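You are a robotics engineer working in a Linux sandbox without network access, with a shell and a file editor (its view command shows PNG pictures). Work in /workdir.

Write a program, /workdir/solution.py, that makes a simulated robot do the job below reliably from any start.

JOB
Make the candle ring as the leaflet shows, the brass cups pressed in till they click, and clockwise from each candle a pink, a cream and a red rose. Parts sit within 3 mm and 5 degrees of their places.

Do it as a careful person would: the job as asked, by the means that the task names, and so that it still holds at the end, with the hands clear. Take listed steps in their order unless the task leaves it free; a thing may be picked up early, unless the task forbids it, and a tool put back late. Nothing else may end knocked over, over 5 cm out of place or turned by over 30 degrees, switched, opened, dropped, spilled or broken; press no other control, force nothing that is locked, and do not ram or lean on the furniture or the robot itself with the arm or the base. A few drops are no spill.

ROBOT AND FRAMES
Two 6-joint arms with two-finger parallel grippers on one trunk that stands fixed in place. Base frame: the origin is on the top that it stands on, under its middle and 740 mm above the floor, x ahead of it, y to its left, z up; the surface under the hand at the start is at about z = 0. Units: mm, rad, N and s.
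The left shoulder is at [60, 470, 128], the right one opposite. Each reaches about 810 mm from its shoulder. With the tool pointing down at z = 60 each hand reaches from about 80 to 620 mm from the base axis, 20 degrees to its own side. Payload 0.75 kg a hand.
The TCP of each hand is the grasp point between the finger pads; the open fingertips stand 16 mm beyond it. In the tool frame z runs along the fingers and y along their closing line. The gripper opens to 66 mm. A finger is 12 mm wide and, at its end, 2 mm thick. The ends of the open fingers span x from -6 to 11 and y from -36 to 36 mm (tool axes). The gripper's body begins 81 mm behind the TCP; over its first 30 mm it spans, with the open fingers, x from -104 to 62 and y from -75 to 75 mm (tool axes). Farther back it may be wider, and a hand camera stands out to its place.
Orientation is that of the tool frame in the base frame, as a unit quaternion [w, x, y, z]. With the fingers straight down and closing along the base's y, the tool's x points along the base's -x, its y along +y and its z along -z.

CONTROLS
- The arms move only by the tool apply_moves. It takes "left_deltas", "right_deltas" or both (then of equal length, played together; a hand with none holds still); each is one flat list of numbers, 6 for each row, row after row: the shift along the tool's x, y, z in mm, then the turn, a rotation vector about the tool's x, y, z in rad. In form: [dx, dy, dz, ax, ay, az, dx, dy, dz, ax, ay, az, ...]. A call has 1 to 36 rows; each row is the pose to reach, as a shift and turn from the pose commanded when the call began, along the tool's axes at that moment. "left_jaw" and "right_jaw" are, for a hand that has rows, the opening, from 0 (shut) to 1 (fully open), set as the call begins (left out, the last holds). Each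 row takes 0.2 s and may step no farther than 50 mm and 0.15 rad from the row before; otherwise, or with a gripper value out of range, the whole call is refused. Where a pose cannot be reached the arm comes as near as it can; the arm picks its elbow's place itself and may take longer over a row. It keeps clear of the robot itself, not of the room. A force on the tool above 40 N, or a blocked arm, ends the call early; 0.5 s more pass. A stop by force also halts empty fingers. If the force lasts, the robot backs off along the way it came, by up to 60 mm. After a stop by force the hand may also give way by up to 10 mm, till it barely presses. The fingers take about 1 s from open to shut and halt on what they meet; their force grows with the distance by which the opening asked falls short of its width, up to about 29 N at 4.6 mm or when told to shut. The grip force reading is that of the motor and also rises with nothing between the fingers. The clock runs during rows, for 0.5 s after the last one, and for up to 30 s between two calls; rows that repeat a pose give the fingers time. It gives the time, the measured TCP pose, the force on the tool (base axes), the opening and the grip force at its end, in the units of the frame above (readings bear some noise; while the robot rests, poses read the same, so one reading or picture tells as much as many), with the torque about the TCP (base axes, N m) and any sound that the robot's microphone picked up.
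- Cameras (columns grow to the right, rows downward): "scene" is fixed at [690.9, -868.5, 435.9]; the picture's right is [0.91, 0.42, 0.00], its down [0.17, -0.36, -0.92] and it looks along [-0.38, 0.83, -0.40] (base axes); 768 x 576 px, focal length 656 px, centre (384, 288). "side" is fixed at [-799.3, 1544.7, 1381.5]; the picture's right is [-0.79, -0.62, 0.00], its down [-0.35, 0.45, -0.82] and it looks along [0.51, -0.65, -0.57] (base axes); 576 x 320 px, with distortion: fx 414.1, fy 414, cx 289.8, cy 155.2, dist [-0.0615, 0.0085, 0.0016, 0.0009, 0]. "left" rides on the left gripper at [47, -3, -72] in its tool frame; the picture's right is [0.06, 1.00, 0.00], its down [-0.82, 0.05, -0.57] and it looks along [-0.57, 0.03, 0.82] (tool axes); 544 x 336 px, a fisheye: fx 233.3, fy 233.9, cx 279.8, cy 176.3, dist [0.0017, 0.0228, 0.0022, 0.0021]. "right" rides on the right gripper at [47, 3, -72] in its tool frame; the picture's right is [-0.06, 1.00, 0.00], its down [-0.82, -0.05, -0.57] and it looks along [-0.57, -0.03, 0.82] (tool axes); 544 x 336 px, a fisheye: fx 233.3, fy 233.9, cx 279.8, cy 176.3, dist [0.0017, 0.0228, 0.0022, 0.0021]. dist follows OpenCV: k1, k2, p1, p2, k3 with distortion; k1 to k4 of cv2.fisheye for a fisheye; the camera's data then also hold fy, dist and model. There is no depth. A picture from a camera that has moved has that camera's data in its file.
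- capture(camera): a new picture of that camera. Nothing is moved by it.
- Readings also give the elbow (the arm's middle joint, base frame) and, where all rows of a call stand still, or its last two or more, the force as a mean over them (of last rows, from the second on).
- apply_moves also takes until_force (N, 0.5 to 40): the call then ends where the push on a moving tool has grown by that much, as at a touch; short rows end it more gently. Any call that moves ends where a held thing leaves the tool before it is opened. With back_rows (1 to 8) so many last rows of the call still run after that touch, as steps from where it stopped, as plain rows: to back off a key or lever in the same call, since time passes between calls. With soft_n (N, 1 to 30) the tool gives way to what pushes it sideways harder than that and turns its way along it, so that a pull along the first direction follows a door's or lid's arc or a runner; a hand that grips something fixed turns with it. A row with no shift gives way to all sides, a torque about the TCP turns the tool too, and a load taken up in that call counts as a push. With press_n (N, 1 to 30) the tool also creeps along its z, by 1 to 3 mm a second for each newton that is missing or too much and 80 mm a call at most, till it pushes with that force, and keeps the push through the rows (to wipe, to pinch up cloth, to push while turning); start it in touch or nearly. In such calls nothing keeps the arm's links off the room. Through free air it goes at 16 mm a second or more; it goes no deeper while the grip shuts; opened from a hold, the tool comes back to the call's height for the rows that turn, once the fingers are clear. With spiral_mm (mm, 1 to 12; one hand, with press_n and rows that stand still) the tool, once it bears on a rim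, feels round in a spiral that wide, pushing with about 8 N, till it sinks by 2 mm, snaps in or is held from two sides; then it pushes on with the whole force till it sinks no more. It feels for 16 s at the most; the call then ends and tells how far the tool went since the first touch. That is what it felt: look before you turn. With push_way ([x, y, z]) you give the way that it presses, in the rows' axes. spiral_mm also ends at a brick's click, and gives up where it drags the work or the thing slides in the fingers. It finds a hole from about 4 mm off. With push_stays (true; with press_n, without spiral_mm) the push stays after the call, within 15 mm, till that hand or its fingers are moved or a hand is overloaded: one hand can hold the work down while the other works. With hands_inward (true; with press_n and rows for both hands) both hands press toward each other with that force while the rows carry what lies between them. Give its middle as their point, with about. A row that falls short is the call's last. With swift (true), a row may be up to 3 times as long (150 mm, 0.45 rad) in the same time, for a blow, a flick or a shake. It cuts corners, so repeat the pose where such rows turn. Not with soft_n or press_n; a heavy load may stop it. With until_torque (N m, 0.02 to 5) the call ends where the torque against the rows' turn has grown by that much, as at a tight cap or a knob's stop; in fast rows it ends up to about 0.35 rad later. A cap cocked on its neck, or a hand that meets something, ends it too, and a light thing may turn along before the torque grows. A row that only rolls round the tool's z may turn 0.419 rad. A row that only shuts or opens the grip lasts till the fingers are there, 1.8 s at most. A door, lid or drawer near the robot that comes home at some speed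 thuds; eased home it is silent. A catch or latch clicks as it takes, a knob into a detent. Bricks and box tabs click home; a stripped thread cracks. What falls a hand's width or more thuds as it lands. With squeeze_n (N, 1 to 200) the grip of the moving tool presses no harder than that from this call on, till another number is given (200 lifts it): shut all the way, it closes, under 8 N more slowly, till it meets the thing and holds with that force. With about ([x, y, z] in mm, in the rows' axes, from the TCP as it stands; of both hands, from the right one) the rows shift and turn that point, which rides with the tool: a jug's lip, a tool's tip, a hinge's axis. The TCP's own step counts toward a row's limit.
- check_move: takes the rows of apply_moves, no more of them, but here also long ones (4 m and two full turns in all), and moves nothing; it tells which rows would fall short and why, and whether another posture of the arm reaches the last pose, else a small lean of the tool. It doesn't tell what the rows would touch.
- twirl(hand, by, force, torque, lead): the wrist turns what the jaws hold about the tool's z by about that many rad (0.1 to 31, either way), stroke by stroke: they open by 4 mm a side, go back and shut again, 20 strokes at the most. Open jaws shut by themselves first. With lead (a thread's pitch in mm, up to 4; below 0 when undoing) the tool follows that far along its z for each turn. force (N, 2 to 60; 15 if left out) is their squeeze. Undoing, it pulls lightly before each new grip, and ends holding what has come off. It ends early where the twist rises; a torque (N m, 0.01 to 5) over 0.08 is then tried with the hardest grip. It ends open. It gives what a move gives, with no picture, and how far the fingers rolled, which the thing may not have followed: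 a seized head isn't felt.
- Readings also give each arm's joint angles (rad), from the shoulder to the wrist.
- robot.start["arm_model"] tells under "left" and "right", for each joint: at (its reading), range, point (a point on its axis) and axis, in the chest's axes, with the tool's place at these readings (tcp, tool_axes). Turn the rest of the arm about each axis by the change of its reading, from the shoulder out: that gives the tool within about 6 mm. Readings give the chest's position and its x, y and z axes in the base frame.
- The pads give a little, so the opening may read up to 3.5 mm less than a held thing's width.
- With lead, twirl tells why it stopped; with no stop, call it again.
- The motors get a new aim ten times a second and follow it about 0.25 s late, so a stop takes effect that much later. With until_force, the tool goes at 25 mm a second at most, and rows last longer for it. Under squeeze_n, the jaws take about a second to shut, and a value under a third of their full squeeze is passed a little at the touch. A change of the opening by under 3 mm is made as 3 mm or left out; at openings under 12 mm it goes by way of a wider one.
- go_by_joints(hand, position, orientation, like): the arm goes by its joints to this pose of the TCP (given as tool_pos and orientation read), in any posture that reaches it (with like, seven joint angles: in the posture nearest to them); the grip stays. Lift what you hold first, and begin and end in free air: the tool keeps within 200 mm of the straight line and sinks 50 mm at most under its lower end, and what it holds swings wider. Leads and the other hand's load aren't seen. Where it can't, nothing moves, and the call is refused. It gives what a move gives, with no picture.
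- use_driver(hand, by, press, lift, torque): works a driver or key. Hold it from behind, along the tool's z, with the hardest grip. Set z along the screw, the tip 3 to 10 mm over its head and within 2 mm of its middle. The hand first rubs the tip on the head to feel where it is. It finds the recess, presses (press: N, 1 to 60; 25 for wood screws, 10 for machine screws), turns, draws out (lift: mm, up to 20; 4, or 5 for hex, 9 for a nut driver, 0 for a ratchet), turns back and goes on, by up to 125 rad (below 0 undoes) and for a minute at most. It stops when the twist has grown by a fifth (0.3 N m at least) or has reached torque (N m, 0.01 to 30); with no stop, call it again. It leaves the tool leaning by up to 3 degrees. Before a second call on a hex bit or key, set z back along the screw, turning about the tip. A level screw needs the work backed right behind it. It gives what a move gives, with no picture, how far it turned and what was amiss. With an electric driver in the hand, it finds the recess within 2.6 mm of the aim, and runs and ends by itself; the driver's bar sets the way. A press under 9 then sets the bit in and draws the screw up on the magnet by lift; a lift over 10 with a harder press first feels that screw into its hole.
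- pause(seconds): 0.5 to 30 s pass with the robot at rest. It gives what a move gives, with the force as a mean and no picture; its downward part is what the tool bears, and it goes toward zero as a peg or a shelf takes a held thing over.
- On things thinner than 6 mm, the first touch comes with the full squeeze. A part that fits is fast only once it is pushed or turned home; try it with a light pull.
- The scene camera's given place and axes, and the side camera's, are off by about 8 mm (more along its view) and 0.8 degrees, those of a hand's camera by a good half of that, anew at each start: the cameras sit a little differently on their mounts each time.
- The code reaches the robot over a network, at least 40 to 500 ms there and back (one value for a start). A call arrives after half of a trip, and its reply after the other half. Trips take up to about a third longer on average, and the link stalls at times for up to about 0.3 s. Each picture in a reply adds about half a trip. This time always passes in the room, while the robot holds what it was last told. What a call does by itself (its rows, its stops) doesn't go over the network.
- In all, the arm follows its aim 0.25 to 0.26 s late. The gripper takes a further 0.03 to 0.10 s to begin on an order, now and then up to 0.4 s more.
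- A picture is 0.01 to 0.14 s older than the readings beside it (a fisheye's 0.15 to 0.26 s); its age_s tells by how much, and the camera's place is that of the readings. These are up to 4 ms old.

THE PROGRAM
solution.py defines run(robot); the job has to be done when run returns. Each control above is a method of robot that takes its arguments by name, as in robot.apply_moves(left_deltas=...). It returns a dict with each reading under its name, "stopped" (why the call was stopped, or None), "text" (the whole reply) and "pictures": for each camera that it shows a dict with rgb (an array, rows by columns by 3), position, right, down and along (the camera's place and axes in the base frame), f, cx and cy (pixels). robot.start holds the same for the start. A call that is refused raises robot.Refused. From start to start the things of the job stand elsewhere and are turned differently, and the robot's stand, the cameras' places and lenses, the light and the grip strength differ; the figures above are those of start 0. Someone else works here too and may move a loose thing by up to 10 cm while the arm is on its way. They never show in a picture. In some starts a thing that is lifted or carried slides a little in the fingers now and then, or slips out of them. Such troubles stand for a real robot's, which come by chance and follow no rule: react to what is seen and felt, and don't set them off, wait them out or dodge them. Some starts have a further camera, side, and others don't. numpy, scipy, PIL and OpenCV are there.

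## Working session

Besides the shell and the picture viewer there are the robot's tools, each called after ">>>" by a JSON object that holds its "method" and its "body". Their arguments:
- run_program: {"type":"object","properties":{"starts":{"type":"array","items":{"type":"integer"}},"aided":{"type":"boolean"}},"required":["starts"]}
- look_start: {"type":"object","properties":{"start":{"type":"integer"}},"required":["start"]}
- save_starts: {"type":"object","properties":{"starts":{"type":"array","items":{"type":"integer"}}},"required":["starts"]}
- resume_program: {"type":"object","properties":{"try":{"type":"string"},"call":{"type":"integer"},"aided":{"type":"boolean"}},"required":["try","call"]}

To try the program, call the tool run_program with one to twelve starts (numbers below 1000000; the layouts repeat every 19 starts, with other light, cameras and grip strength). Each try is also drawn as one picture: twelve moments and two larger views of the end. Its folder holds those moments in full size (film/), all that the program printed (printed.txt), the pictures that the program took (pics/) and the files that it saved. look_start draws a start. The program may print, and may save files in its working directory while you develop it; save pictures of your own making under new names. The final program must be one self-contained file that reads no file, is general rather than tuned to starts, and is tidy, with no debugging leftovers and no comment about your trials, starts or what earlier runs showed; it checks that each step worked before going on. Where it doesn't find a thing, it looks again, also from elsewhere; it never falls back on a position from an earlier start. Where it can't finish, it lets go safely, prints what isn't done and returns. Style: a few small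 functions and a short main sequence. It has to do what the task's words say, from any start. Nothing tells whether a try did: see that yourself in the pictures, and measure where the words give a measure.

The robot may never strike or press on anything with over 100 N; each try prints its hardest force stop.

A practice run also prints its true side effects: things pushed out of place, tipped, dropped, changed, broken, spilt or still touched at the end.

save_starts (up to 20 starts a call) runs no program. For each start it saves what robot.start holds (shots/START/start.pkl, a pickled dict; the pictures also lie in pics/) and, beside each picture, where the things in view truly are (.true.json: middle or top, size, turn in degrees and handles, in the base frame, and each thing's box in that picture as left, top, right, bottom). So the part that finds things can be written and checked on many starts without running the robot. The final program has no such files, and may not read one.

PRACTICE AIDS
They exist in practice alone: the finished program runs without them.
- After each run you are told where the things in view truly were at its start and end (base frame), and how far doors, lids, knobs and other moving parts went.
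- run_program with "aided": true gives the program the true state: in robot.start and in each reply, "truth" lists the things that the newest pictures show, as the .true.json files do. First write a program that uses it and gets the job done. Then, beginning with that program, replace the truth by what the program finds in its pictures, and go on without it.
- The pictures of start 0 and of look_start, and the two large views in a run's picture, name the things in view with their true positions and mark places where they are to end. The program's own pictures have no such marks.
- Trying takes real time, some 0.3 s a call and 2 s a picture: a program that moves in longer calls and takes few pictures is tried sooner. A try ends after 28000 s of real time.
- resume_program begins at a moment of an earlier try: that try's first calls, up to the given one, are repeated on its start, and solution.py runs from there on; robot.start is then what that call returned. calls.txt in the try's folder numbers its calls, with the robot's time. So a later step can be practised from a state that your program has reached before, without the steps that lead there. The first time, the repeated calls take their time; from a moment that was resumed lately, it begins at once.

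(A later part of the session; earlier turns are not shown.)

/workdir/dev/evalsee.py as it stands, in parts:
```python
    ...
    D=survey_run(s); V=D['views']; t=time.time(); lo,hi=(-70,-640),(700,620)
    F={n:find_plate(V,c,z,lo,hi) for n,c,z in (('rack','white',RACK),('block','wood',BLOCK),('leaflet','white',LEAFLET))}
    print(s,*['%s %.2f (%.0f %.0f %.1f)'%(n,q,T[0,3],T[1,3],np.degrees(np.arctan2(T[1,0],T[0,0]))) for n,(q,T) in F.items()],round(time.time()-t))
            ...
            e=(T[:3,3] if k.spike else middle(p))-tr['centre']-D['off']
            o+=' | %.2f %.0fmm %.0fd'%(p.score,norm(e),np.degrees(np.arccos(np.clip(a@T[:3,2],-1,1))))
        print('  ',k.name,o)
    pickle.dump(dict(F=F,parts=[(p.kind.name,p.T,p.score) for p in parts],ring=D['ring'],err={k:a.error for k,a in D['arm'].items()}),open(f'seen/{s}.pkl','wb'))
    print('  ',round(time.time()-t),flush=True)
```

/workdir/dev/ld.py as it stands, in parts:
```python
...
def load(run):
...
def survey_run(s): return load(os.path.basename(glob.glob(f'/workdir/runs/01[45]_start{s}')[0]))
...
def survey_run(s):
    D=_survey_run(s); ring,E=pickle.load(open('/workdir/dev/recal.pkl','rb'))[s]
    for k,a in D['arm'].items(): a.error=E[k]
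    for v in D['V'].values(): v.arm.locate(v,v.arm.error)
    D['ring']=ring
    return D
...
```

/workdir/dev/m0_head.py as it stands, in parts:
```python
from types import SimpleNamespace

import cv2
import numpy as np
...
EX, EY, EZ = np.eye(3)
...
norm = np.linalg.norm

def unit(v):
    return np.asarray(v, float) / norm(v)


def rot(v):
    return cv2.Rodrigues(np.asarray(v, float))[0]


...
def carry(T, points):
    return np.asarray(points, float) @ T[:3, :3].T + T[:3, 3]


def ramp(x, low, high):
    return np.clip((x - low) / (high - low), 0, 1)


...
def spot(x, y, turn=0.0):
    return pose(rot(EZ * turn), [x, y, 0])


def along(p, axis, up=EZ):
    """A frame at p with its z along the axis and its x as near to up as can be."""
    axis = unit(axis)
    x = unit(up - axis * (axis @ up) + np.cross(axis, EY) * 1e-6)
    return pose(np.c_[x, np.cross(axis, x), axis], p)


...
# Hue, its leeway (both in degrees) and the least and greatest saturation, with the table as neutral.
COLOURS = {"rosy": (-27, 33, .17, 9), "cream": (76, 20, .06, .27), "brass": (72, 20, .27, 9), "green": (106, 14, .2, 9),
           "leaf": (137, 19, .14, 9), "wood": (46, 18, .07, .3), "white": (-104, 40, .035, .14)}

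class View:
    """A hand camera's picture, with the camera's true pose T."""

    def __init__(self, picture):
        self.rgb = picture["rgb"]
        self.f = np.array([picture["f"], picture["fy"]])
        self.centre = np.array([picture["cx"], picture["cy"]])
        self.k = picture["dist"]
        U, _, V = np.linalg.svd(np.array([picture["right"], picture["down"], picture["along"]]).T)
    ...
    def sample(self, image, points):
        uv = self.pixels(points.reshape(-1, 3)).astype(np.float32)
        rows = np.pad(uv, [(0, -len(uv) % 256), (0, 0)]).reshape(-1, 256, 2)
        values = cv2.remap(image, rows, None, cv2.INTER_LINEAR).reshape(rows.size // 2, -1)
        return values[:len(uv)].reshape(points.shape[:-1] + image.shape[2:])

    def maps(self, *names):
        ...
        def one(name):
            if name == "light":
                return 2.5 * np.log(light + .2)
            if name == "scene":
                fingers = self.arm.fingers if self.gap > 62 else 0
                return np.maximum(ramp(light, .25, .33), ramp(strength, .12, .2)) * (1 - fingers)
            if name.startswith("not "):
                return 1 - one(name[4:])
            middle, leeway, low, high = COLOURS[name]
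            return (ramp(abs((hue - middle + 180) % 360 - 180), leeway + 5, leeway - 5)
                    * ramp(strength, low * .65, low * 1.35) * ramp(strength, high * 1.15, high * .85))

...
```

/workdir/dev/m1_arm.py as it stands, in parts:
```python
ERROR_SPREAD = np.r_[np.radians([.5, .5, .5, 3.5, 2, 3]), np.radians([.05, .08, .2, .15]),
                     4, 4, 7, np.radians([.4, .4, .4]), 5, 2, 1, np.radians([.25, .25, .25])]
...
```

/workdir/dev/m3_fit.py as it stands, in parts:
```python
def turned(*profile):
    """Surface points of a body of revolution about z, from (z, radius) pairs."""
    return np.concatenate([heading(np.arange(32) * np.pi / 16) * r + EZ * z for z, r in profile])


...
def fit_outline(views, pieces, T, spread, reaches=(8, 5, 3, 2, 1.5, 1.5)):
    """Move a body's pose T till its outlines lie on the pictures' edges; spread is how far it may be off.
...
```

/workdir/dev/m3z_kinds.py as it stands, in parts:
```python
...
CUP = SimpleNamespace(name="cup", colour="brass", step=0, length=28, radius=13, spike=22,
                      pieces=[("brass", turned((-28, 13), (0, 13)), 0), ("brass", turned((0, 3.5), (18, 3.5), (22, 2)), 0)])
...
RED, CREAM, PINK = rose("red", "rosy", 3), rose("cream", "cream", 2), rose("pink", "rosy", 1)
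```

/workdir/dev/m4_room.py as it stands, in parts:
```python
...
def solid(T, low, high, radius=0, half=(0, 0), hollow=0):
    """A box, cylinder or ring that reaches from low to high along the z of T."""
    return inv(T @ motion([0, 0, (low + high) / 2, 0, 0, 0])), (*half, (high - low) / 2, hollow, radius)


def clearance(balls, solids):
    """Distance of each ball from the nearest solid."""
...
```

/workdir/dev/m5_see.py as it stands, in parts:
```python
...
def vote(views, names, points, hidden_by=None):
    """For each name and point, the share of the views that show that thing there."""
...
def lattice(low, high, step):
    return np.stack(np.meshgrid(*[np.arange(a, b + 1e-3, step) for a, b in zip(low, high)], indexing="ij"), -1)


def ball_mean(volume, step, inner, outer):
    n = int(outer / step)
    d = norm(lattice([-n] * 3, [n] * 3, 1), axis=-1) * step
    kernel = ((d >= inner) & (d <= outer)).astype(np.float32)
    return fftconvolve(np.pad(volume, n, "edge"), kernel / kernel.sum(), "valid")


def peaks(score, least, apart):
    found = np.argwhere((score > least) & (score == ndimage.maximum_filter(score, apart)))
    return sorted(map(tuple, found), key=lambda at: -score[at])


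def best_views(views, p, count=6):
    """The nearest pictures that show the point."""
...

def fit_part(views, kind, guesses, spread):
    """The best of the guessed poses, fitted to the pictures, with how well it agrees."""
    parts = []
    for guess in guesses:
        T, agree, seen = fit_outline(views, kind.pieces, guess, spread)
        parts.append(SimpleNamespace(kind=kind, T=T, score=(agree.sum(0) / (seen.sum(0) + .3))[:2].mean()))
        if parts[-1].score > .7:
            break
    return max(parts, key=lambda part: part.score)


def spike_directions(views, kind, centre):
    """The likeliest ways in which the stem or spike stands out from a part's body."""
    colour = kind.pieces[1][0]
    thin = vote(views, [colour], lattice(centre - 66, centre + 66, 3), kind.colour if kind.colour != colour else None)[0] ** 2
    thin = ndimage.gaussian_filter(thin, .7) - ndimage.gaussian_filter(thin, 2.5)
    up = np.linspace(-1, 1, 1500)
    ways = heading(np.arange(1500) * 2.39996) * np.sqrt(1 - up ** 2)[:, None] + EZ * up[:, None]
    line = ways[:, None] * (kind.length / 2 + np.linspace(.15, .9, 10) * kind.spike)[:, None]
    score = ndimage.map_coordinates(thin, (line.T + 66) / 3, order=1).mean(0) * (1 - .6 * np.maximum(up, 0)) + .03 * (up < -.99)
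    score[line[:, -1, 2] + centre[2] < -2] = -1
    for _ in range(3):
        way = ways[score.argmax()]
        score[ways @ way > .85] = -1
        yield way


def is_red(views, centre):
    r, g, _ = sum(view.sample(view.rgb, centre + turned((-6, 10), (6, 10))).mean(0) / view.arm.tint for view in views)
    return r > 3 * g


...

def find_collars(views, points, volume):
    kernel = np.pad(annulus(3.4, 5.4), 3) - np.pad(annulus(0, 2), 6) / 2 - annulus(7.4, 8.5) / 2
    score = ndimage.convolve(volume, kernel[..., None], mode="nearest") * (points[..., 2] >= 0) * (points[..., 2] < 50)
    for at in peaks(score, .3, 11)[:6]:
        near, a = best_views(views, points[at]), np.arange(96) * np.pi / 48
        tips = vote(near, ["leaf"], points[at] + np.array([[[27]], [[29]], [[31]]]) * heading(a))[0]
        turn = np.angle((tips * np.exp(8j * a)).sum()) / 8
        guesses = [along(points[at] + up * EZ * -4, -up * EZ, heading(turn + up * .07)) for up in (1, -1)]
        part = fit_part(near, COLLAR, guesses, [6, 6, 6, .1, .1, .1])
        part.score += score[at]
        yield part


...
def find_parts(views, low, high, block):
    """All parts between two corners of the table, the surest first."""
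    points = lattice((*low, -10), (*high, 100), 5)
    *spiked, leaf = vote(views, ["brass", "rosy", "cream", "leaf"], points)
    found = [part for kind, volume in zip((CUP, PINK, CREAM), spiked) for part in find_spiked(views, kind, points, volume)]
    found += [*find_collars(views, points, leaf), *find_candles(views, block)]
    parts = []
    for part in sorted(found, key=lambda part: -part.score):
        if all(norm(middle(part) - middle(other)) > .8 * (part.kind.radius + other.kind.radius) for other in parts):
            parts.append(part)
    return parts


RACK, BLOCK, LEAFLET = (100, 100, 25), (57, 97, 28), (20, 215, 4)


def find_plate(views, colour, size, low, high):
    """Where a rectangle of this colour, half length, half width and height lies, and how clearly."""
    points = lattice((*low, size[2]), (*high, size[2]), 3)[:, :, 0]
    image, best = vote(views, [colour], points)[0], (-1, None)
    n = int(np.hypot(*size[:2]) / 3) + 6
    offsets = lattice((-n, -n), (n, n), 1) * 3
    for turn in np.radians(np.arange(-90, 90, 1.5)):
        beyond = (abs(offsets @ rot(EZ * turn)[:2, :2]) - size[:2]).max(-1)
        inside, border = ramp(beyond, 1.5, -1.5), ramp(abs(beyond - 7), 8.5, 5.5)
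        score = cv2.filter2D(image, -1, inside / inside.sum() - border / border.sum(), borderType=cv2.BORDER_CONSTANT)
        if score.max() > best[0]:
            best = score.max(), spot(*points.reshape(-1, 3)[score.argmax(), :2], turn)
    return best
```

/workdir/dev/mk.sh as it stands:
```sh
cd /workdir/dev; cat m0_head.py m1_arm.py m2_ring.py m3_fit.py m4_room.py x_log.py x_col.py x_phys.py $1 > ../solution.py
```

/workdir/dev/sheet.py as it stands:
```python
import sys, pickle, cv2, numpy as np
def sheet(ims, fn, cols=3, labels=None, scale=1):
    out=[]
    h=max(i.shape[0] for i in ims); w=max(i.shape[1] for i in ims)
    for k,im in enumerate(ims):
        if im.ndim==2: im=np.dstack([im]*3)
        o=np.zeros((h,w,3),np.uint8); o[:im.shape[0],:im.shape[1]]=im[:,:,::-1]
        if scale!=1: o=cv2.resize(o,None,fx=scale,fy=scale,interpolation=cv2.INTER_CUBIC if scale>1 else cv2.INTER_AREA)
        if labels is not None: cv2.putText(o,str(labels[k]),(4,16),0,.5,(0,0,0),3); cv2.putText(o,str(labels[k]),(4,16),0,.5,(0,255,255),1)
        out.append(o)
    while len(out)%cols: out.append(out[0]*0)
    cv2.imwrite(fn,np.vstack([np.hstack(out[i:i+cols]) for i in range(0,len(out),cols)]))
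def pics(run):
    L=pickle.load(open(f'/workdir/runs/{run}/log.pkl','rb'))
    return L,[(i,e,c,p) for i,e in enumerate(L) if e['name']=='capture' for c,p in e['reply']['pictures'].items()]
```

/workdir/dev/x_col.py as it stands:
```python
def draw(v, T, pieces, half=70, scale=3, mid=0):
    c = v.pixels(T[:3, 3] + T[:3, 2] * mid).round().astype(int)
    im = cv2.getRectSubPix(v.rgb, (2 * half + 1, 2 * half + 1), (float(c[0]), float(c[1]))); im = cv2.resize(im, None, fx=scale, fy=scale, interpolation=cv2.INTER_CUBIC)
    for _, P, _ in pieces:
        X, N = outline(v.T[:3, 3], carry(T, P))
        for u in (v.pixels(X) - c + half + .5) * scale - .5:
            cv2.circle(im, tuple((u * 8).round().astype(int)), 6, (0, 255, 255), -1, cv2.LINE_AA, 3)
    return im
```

View /workdir/v/a.png

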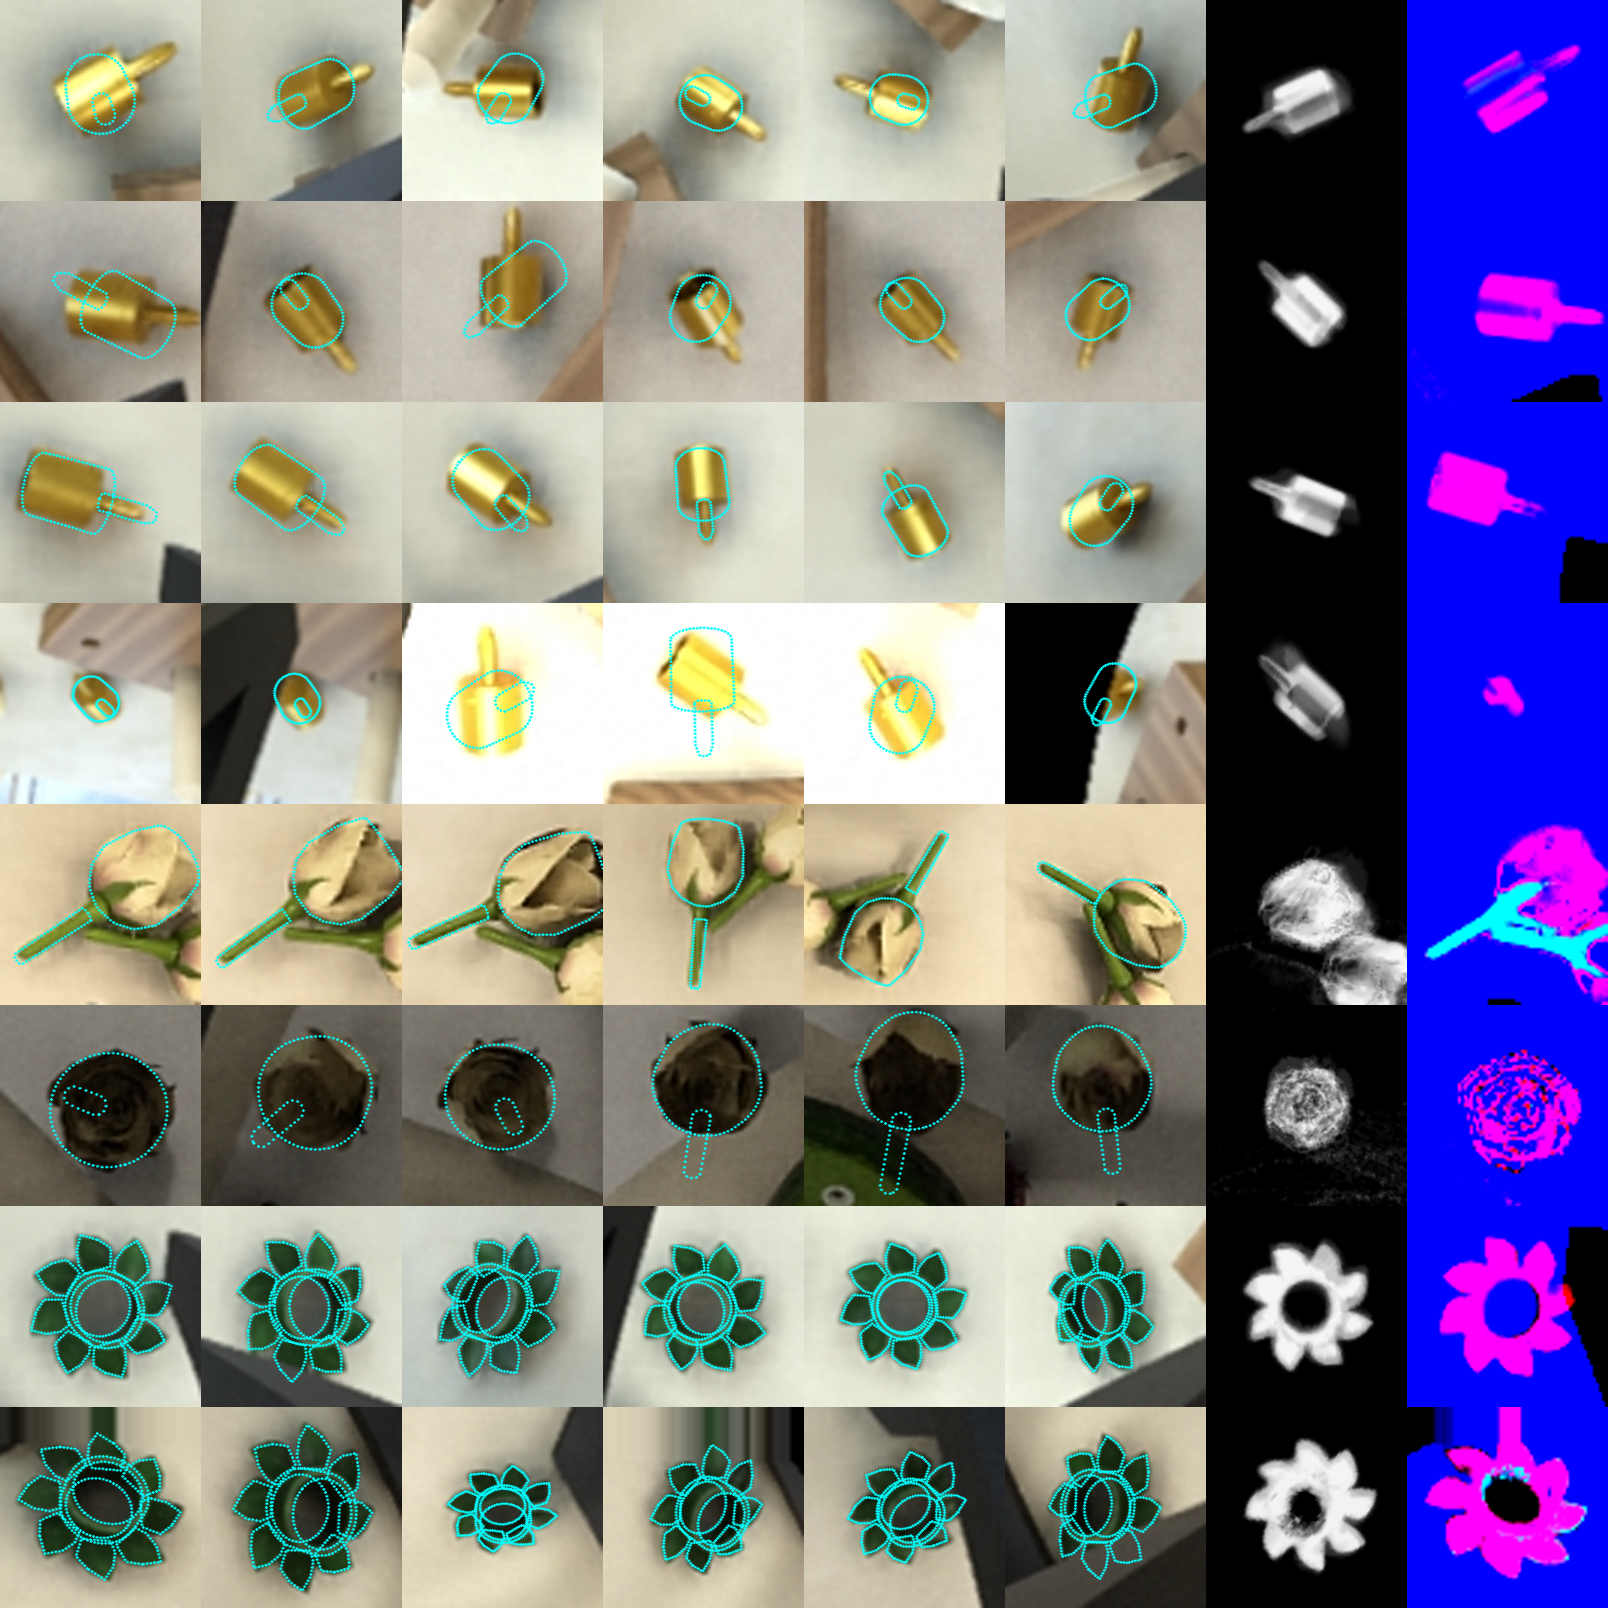

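```bash
cd /workdir/dev; rm -f ../v/a.png; cat > t.py <<'E'
from ld import *
_m=View.maps
def maps(self,*names):
    if names[0]!='blue': return _m(self,*names)
    tint, level = self.arm.tint, float(self.arm.level)
    r, g, b = cv2.split(np.minimum(self.rgb / tint, 255 / tint.max()).astype(np.float32))
    return np.dstack([.5-8*(g - b) / (g + b + level / 16),.5+8*(r - g) / (r + g + level / 16),g/level]).astype(np.float32)
View.maps=maps
ims=[]
for s in (0,1,2,3,8,10,15,16,18):
    D=survey_run(s); P=lattice((-70,-640,10),(700,620,10),3)[::-1,::-1,0]
    v=vote(D['views'],['blue','a','L'],P); ims.append((v[0]*255).clip(0,255).astype(np.uint8))
    print(s,[ (v[:,(700-x)//3-3:(700-x)//3+4,(620-y)//3-3:(620-y)//3+4].mean((1,2))-[.5,.5,0])/[-8,8,1]*100 for x,y in ((310,240),(580,250),(150,100),(300,-560))])
sheet(ims,'/workdir/v/a.png',3,scale=1.2)
E
python t.py
```

```text
0 [array([-1.69, -0.62, 93.91]), array([16.58, -4.1 , 38.19]), array([  0.01,  -0.1 , 100.  ]), array([ -1.39,  -1.55, 101.86])]
1 [array([-2.18,  0.39, 85.77]), array([-1.63, -0.31, 80.63]), array([ -0.54,  -0.48, 101.18]), array([-1.77, -1.79, 98.53])]
2 [array([-1.9, -0.7, 91.4]), array([-1.19, -0.3 , 83.18]), array([ -0.14,  -0.22, 102.11]), array([ -2.52,  -1.79, 101.05])]
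3 [array([-1.23, -0.72, 97.35]), array([ 0.13, -1.19, 77.76]), array([ 0.14,  0.15, 91.48]), array([-0.97, -1.27, 98.49])]
8 [array([-2.77, -1.23, 92.44]), array([-0.92, -1.21, 78.76]), array([ 8.05,  1.35, 78.15]), array([ -2.34,  -1.87, 101.16])]
10 [array([-2.35, -0.91, 96.75]), array([-1.3 , -0.5 , 77.62]), array([  0.03,  -0.16, 105.37]), array([-1.4 , -1.34, 98.48])]
15 [array([-2.4 , -1.21, 98.31]), array([ 0.05, -1.43, 74.18]), array([-20.44,  46.  ,  29.47]), array([-1.68, -1.28, 98.68])]
16 [array([-2.64, -0.67, 93.28]), array([-1.63, -0.46, 77.34]), array([ -0.04,  -0.27, 104.86]), array([-1.93, -1.4 , 97.88])]
18 [array([ 3.08,  0.47, 60.3 ]), array([ 2.45, -2.6 , 62.98]), array([-0.37, -0.38, 99.95]), array([ 1.21, -0.88, 82.9 ])]
```

View /workdir/v/a.png

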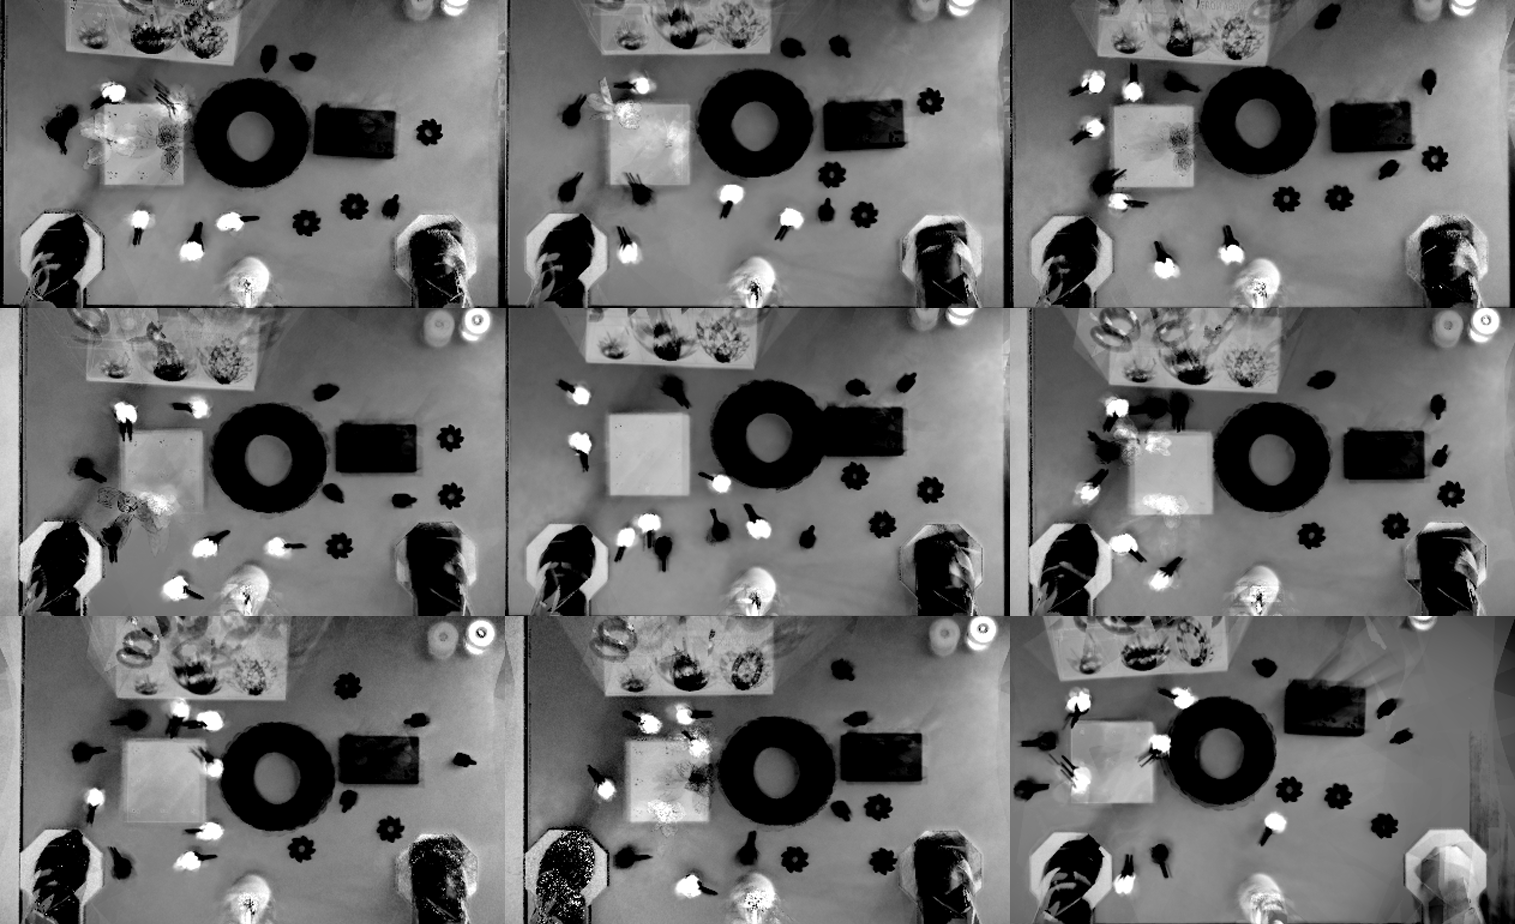

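```bash
cd /workdir/dev; rm -f ../v/a.png; python - <<'E'
s=open('m0_head.py').read()
old=s[s.index('COLOURS ='):s.index('class View')]
s=s.replace(old,'''COLOURS = {"rosy": (-27, 33, .17, 9), "cream": (76, 20, .06, .27), "brass": (76, 21, .19, 9), "green": (106, 12, .2, 9),
           "leaf": (137, 19, .14, 9), "wood": (46, 18, .07, .3)}


''')
s=s.replace('''            if name == "scene":''','''            if name == "white":
                return np.clip(28 * (b - g) / (g + b + 1), -1, 1) * ramp(strength, .12, .08) * ramp(light, .35, .5)
            if name == "scene":''')
open('m0_head.py','w').write(s)
s=open('m5_see.py').read()
old=s[s.index('def fit_part'):s.index('def spike_directions')]
s=s.replace(old,'''def fit_part(views, kind, guesses, spread):
    """The best of the guessed poses, fitted to the pictures, with how well it agrees."""
    parts = []
    for guess in guesses:
        T, agree, seen = fit_outline(views, kind.pieces, guess, spread)
        sunk = -min(carry(T, points)[:, 2].min() for _, points, _ in kind.pieces)
        score = (agree.sum(0) / (seen.sum(0) + .3))[:2].mean() - .05 * max(sunk - 3, 0)
        parts.append(SimpleNamespace(kind=kind, T=T, score=score - .15 * (T[2, 2] > .8)))
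        if parts[-1].score > .7:
            break
    return max(parts, key=lambda part: part.score)


''')
old=s[s.index('def is_red'):s.index('def find_collars')]
s=s.replace(old,'''def kind_by_colour(views, centre):
    r, g, b = sum(view.sample(view.rgb, centre + turned((-5, 8), (5, 8))).mean(0) / view.arm.tint for view in views)
    return RED if r > 3 * g else PINK if b > g else CUP if b < .6 * g else CREAM


def find_spiked(views, kinds, points, volume):
    """Roses or cups: round blobs of their colour, each with its stem or spike."""
    size, z = max(kinds[0].radius, 15), points[..., 2]
    blob = (ball_mean(volume, 5, 0, size - 3) - ball_mean(volume, 5, size + 3, size + 10)) * (z > kinds[0].radius - 4) * (z < 80)
    for at in peaks(blob, .25, 7)[:12]:
        centre = points[at]
        near = best_views(views, centre)
        if (kind := kind_by_colour(near, centre)) in kinds:
            guesses = (along(centre + way * kind.length / 2, way) for way in spike_directions(near, kind, centre))
            part = fit_part(near, kind, guesses, [8, 8, 8, .3, .3, .01])
            part.score += blob[at]
            yield part


''')
s=s.replace('''for kind, volume in zip((CUP, PINK, CREAM), spiked) for part in find_spiked(views, kind, points, volume)]''','''for kinds, volume in zip(([CUP], [RED, PINK], [CREAM]), spiked) for part in find_spiked(views, kinds, points, volume)]''')
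old=s[s.index('def find_plate'):]
s=s.replace(old,'''def find_plate(views, colour, size, beside=()):
    """Where a rectangle of this colour, half length, half width and height lies, away from the given solids."""
    points = lattice((*TABLE[0], size[2]), (*TABLE[1], size[2]), 3)[:, :, 0]
    image = vote(views, [colour], points)[0] * (clearance(np.insert(points, 3, 10, axis=-1), beside) > 0)
    n = int(np.hypot(*size[:2]) / 3) + 6
    offsets, best = lattice((-n, -n), (n, n), 1) * 3, (-1, None)
    for turn in np.radians(np.arange(-90, 90, 1.5)):
        beyond = (abs(offsets @ rot(EZ * turn)[:2, :2]) - size[:2]).max(-1)
        inside, border = ramp(beyond, 1.5, -1.5), ramp(abs(beyond - 7), 8.5, 5.5)
        score = cv2.filter2D(image, -1, inside / inside.sum() - border / border.sum(), borderType=cv2.BORDER_REPLICATE)
        if score.max() > best[0]:
            best = score.max(), spot(*points.reshape(-1, 3)[score.argmax(), :2], turn)
    return best
''')
s=s.replace('RACK, BLOCK, LEAFLET =','TABLE = np.array([(-70, -640), (700, 620)])\nRACK, BLOCK, LEAFLET =')
open('m5_see.py','w').write(s)
s=open('m3z_kinds.py').read()
s=s.replace('SimpleNamespace(','Record(')
open('m3z_kinds.py','w').write(s)
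s=open('m5_see.py').read()
s=s.replace('SimpleNamespace(','Record(')
open('m5_see.py','w').write(s)
s=open('m0_head.py').read()
s=s.replace('from types import SimpleNamespace\n\n','')
s=s.replace('def unit(v):','''class Record:
    def __init__(self, **fields):
        self.__dict__.update(fields)


def unit(v):''')
open('m0_head.py','w').write(s)
s=open('evalsee.py').read()
s=s.replace("""F={n:find_plate(V,c,z,lo,hi) for n,c,z in (('rack','white',RACK),('block','wood',BLOCK),('leaflet','white',LEAFLET))}""","""F={n:find_plate(V,c,z) for n,c,z in (('rack','white',RACK),('block','wood',BLOCK))}; F['leaflet']=find_plate(V,'white',LEAFLET,[solid(F['rack'][1],0,25,0,(100,100))])""")
s=s.replace("""o+=' | %.2f %.0fmm %.0fd'%(p.score,norm(e),np.degrees(np.arccos(np.clip(a@T[:3,2],-1,1))))""","""d=np.degrees(np.arccos(np.clip(a@T[:3,2],-1,1))); o+=' | %.2f'%p.score+(' %.0fmm %.0fd'%(norm(e),d) if norm(e)>6 or d>9 else '')""")
s=s.replace("print('  ',k.name,o)","print('  ',k.name,o,end='')").replace("print('  ',round(time.time()-t),flush=True)","print(flush=True)")
open('evalsee.py','w').write(s)
E
export OMP_NUM_THREADS=1 OPENBLAS_NUM_THREADS=1; (python evalsee.py 0 1 2 3 4 5 6 7 8 9 > o1.txt 2>&1 & python evalsee.py 10 11 12 13 14 15 16 17 18 > o2.txt 2>&1; wait); cat o1.txt o2.txt
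```

```text
0 rack 0.75 (338 263 -90.0) block 0.49 (365 -268 -3.0) leaflet 0.48 (575 245 -4.5) 4
   cup  | 1.28 [554 -49  13] 0.01 | 1.28 [ 180 -355   13] 0.00 | 1.25 [ 541 -138   13] -0.01   collar  | 1.48 | 1.43 | 1.28   candle  | 1.03 | 0.94 | 0.90   red rose  | 1.53 | 1.42 | 1.41   cream rose  | 1.26 1mm 178d | 1.02 | 0.93   pink rose  | 1.52 | 1.49 | 1.13 | 0.58 766mm 41d
1 rack 0.82 (338 263 -90.0) block 0.46 (386 -280 3.0) leaflet 0.50 (587 167 1.5) 4
   cup  | 1.28 [ 168 -180   14] -0.04 | 1.26 [576 -93  13] -0.01 | 1.18 [ 583 -214   12] 0.01   collar  | 1.35 | 1.19 | 1.16   candle  | 0.96 | 0.94 | 0.87   red rose  | 1.52 | 1.47 | 1.15 6mm 3d   cream rose  | 1.35 | 1.12 | 1.05   pink rose  | 1.48 | 1.37 | 1.15 4mm 11d | 0.55 696mm 99d
2 rack 1.00 (332 266 -90.0) block 0.49 (380 -286 3.0) leaflet 0.55 (137 -607 -90.0) 4
   cup  | 1.26 [ 278 -328   11] 0.02 | 1.23 [ 653 -171   12] 0.05 | 1.20 [ 500 -426   11] 0.05   collar  | 1.41 | 1.35 | 1.33   candle  | 0.97 | 0.89 | 0.88   red rose  | 1.46 | 1.42 | 1.41   cream rose  | 1.28 | 1.16 | 0.96 4mm 14d   pink rose  | 1.50 | 1.48 | 1.40 | 0.54 702mm 154d | 0.50 708mm 140d | 0.43 693mm 125d
3 rack 0.61 (287 215 -90.0) block 0.54 (347 -322 0.0) leaflet 0.49 (527 194 -3.0) 4
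   cup  | 1.36 [ 220 -381   15] -0.04 | 1.31 [ 240 -209   13] 0.03 | 1.29 [ 485 -189   13] -0.01   collar  | 1.30 | 1.13 | 1.12   candle  | 0.89 | 0.81 | 0.72   red rose  | 1.45 | 1.43 | 1.34   cream rose  | 1.26 | 1.14 | 1.00 | 0.90 45mm 10d   pink rose  | 1.51 | 1.44 | 1.17 | 0.66 729mm 93d
4 rack 1.01 (332 266 -90.0) block 0.47 (389 -274 0.0) leaflet 0.48 (557 197 1.5) 4
   cup  | 1.31 [ 542 -141   12] 0.04 | 1.26 [ 317 -220   14] -0.01 | 1.21 [ 451 -406   12] -0.01   collar  | 1.37 | 1.35 | 0.91   candle  | 1.02 | 0.96 | 0.93   red rose  | 1.46 | 1.37 | 1.35   cream rose  | 1.17 | 1.16 | 1.14 5mm 9d | 0.64 42mm 59d   pink rose  | 1.43 | 1.40 | 1.39 | 0.56 756mm 47d
5 rack 1.09 (338 266 -90.0) block 0.42 (395 -271 -1.5) leaflet 0.55 (563 194 1.5) 4
   cup  | 1.38 [ 280 -504   13] -0.01 | 1.27 [ 544 -252   13] 0.00 | 1.24 [ 418 -438   12] -0.02   collar  | 1.29 | 1.13 | 0.88   candle  | 1.02 | 0.98 | 0.88   red rose  | 1.52 | 1.36 | 1.15   cream rose  | 1.41 | 1.39 | 1.28 | 0.39 234mm 112d   pink rose  | 1.52 | 1.51 | 1.48 | 0.54 713mm 133d
6 rack 1.09 (335 266 -90.0) block 0.47 (362 -265 13.5) leaflet 0.52 (575 224 1.5) 3
   cup  | 1.35 [ 429 -467   13] -0.03 | 1.22 [ 340 -451   13] -0.04 | 1.20 [ 639 -105   13] -0.03   collar  | 1.40 | 1.18 | 0.94   candle  | 0.95 | 0.93 | 0.90   red rose  | 1.49 | 1.42 | 1.13   cream rose  | 1.41 | 1.32 | 1.29   pink rose  | 1.52 | 1.48 | 1.46 | 0.57 681mm 68d
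7 rack 1.03 (338 260 -90.0) block 0.47 (392 -280 -1.5) leaflet 0.52 (593 233 0.0) 4
   cup  | 1.34 [ 334 -474   14] 0.00 | 1.32 [ 480 -174   13] -0.05 | 1.30 [ 187 -316   13] -0.00   collar  | 1.35 | 1.27 | 0.95   candle  | 1.03 | 0.93 | 0.90   red rose  | 1.31 | 1.17 11mm 34d | 1.15   cream rose  | 1.33 | 1.19 | 1.00 7mm 17d   pink rose  | 1.36 | 1.34 | 1.22 | 0.60 741mm 88d
8 rack 1.13 (332 263 -90.0) block 0.49 (389 -277 0.0) leaflet 0.55 (578 209 -1.5) 4
   cup  | 1.29 [ 123 -134   14] -0.01 | 1.25 [ 509 -379   12] 0.01 | 1.25 [ 499 -257   12] 0.03   collar  | 1.47 | 1.24 | 1.09   candle  | 1.10 | 1.02 | 1.02   red rose  | 1.46 | 1.46 | 1.43   cream rose  | 1.40 | 1.36 | 1.23   pink rose  | 1.52 | 1.47 | 1.46 2mm 120d | 0.55 728mm 42d
9 rack 1.02 (338 266 -90.0) block 0.46 (395 -274 0.0) leaflet 0.53 (146 -607 -90.0) 4
   cup  | 1.38 [ 123 -184   13] -0.00 | 1.34 [ 543 -160   13] 0.00 | 1.33 [ 353 -436   13] 0.02   collar  | 1.32 | 1.31 | 1.17   candle  | 1.04 | 0.98 | 0.94   red rose  | 1.49 | 1.37 | 1.14   cream rose  | 1.27 | 1.24 | 1.17   pink rose  | 1.56 | 1.52 | 1.49 2mm 179d | 0.55 704mm 38d | 0.54 743mm 134d
10 rack 0.93 (284 218 -90.0) block 0.51 (329 -319 0.0) leaflet 0.50 (518 164 -3.0) 4
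   cup  | 1.34 [ 324 -453   12] -0.01 | 1.28 [ 456 -447   12] 0.02 | 1.27 [ 516 -160   13] 0.02   collar  | 1.44 | 1.27 | 1.12   candle  | 0.95 | 0.93 | 0.91   red rose  | 1.46 | 1.43 | 1.14   cream rose  | 1.20 | 1.13 | 1.11   pink rose  | 1.47 | 1.42 | 1.15 | 0.72 54mm 4d | 0.61 767mm 76d | 0.50 770mm 25d
11 rack 0.90 (332 224 -90.0) block 0.46 (344 -319 -16.5) leaflet 0.54 (569 188 4.5) 4
   cup  | 1.38 [146 -84  13] -0.02 | 1.26 [ 593 -276   11] -0.01 | 1.24 [ 275 -544   14] 0.03   collar  | 1.33 | 1.30 8mm 4d | 1.09   candle  | 1.02 | 0.90 | 0.89   red rose  | 1.43 10mm 5d | 1.41 9mm 9d | 1.39 10mm 1d   cream rose  | 1.15 | 1.14 7mm 7d | 0.98 4mm 10d   pink rose  | 1.55 | 1.53 5mm 11d | 1.26 3mm 146d | 0.53 656mm 106d | 0.46 606mm 69d
12 rack 0.93 (338 266 -87.0) block 0.51 (383 -265 -1.5) leaflet 0.54 (581 224 -1.5) 4
   cup  | 1.29 [ 127 -307   14] -0.04 | 1.28 [ 398 -425   13] 0.00 | 1.24 [ 568 -153   13] -0.07   collar  | 1.27 | 1.26 | 1.04   candle  | 1.01 | 0.99 | 0.96   red rose  | 1.43 | 1.41 | 1.38   cream rose  | 1.43 | 1.33 7mm 2d | 1.06 | 0.44 658mm 112d | 0.36 204mm 136d   pink rose  | 1.48 | 1.45 | 1.42 | 0.55 457mm 32d | 0.50 462mm 108d
13 rack 0.97 (338 266 -90.0) block 0.46 (398 -271 1.5) leaflet 0.58 (146 -604 -90.0) 4
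   cup  | 1.35 [ 207 -169   12] -0.04 | 1.32 [ 548 -308   13] 0.03 | 1.31 [531 -34  13] -0.04   collar  | 1.38 | 1.02 | 0.91   candle  | 0.93 | 0.89 | 0.86   red rose  | 1.41 | 1.38 | 1.26   cream rose  | 1.26 | 1.26 | 1.19 7mm 2d   pink rose  | 1.48 | 1.46 | 1.45 | 0.54 636mm 6d | 0.53 676mm 128d
14 rack 0.89 (332 263 -90.0) block 0.51 (359 -310 -1.5) leaflet 0.51 (572 200 -3.0) 4
   cup  | 1.30 [ 391 -163   14] 0.00 | 1.28 [ 557 -278   13] -0.00 | 1.26 [ 563 -119   14] -0.06   collar  | 1.28 | 1.22 | 1.07   candle  | 0.87 | 0.83 | 0.82   red rose  | 1.41 | 1.13 | 1.10 4mm 10d   cream rose  | 1.22 | 1.16 | 1.06   pink rose  | 1.55 | 1.52 | 1.49 | 0.60 765mm 91d
15 rack 0.78 (287 212 -1.5) block 0.48 (338 -328 0.0) leaflet 0.47 (512 119 0.0) 4
   cup  | 1.34 [ 438 -425   12] -0.00 | 1.31 [ 339 -533   12] 0.10 | 1.30 [ 243 -250   13] -0.01   collar  | 1.32 | 1.11 | 0.90   candle  | 0.94 | 0.92 | 0.91   red rose  | 1.46 | 1.44 | 1.42 5mm 10d   cream rose  | 1.28 6mm 2d | 1.23 8mm 2d | 1.10   pink rose  | 1.46 | 1.46 | 1.45 | 0.53 731mm 123d
16 rack 1.00 (287 215 -90.0) block 0.52 (344 -322 0.0) leaflet 0.54 (524 161 1.5) 3
   cup  | 1.33 [ 441 -262   14] -0.05 | 1.27 [ 218 -216   13] 0.00 | 1.17 [ 563 -220   12] 0.03   collar  | 1.31 | 1.21 | 0.62   candle  | 0.97 | 0.93 | 0.91   red rose  | 1.46 | 1.40 | 1.19   cream rose  | 1.36 | 1.24 3mm 10d | 0.81   pink rose  | 1.48 | 1.45 | 1.16 | 0.53 762mm 48d
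17 rack 0.86 (281 212 -90.0) block 0.48 (335 -310 1.5) leaflet 0.49 (521 113 0.0) 4
   cup  | 1.39 [ 453 -374   12] 0.00 | 1.33 [ 153 -208   12] -0.07 | 1.31 [ 522 -171   12] -0.02   collar  | 1.24 | 1.18 | 0.42   candle  | 0.85 | 0.84 | 0.76   red rose  | 1.45 | 1.43 4mm 17d | 1.12   cream rose  | 1.25 | 1.22 | 1.20   pink rose  | 1.53 | 1.50 | 1.44 | 0.63 720mm 44d | 0.46 713mm 86d
18 rack 0.70 (332 365 -90.0) block 0.27 (476 -133 18.0) leaflet 0.49 (572 290 4.5) 4
   cup  | 1.24 [567 -18  13] 0.01 | 1.10 [ 469 -322   12] 0.08 | 0.39 [ 396 -356    6] 0.75   collar  | 1.15 | 1.11 | 1.00   candle  | 0.65 | 0.47 | 0.31 91mm 0d   red rose  | 1.41 | 1.29 | 1.23   cream rose  | 1.17 | 1.10 | 1.02   pink rose  | 1.51 | 1.41 | 1.29
```

```bash
cd /workdir/dev; cat > t.py <<'E'
from ld import *
K={k.name:k for k in (CUP,COLLAR,CANDLE,RED,CREAM,PINK)}
ims=[]
for s,name,i in [(8,'pink rose',2),(11,'pink rose',2),(7,'red rose',1),(17,'red rose',1),(3,'cream rose',3),(17,'collar',2)]:
    D=survey_run(s); S=pickle.load(open(f'seen/{s}.pkl','rb')); T=[p[1] for p in S['parts'] if p[0]==name][i]; k=K[name]
    c=carry(T,[0,0,-k.length/2]); W=best_views(D['views'],c); print(s,c,T[:3,2])
    ims+=[draw(v,T,k.pieces,44,3) for v in W]
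    if s==11:
        for n,T,_ in S['parts']:
            if n=='cup': continue
            p=T[:3,3] if 'rose' in n else carry(T,[0,0,-K[n].length/2])
            tr=min(D['truth'],key=lambda t:norm(t['centre']-p)); print(n,tr['centre'],p-tr['centre'])
        for a in D['arm'].values(): print(a.error/ERROR_SPREAD)
sheet(ims,'/workdir/v/a.png',6)
E
python t.py
```

```text
8 [261.06  82.56  20.72] [ 0.42  0.83 -0.36]
11 [439.45  74.53  21.45] [ 0.83 -0.49 -0.27]
pink rose [228.0, 110.0, 15.0] [-2.89  6.72  2.28]
pink rose [120.0, 69.0, 22.0] [-2.31  4.6  -2.06]
red rose [394.0, 392.0, 22.0] [-9.9   7.35  1.22]
red rose [495.0, 343.0, 22.0] [-7.96  8.59  2.56]
red rose [286.0, 407.0, 22.0] [-9.58  8.82 -0.33]
collar [167.0, -171.0, 8.0] [ 2.01  5.72 -0.71]
collar [415.0, -540.0, 8.0] [7.91 8.89 0.02]
pink rose [459.0, 55.0, 15.0] [-2.18  9.16  0.81]
cream rose [224.0, 290.0, 27.0] [-2.47  7.79  1.63]
cream rose [461.0, 242.0, 22.0] [-5.25 11.64  2.23]
collar [142.0, -332.0, 8.0] [ 5.16  5.29 -0.27]
candle [350.0, -405.0, 61.0] [5.9  8.44 0.15]
cream rose [334.0, 142.0, 47.0] [-2.02  6.06 -1.67]
candle [370.0, -340.0, 61.0] [5.33 8.83 0.09]
candle [391.0, -275.0, 61.0] [3.37 9.06 0.23]
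pink rose [415.0, -540.0, 8.0] [291.87  -4.35  20.91]
pink rose [415.0, -540.0, 8.0] [230.94  28.74  49.61]
[ 1.85  0.95 -0.3  -1.89  0.8   0.38 -0.1  -0.54 -0.79  0.4  -0.02 -0.59  0.74 -0.04  0.29  0.14 -0.84 -0.87 -0.86  0.97 -0.72 -0.93]
[ 0.44  0.62 -0.04  0.58 -0.46  0.02 -0.22 -0.08 -1.    0.48 -0.22  0.35  1.28 -0.15 -0.21 -0.12  0.84  0.87 -0.2   0.11 -0.8   0.22]
7 [453.52 377.34  20.85] [-0.31 -0.92  0.24]
17 [  76.77 -100.62   23.32] [-0.2   0.94 -0.26]
3 [155.66 358.41  61.34] [-0.98 -0.12 -0.16]
17 [  -3.65 -217.63    7.86] [ 0.05 -0.01 -1.  ]
```

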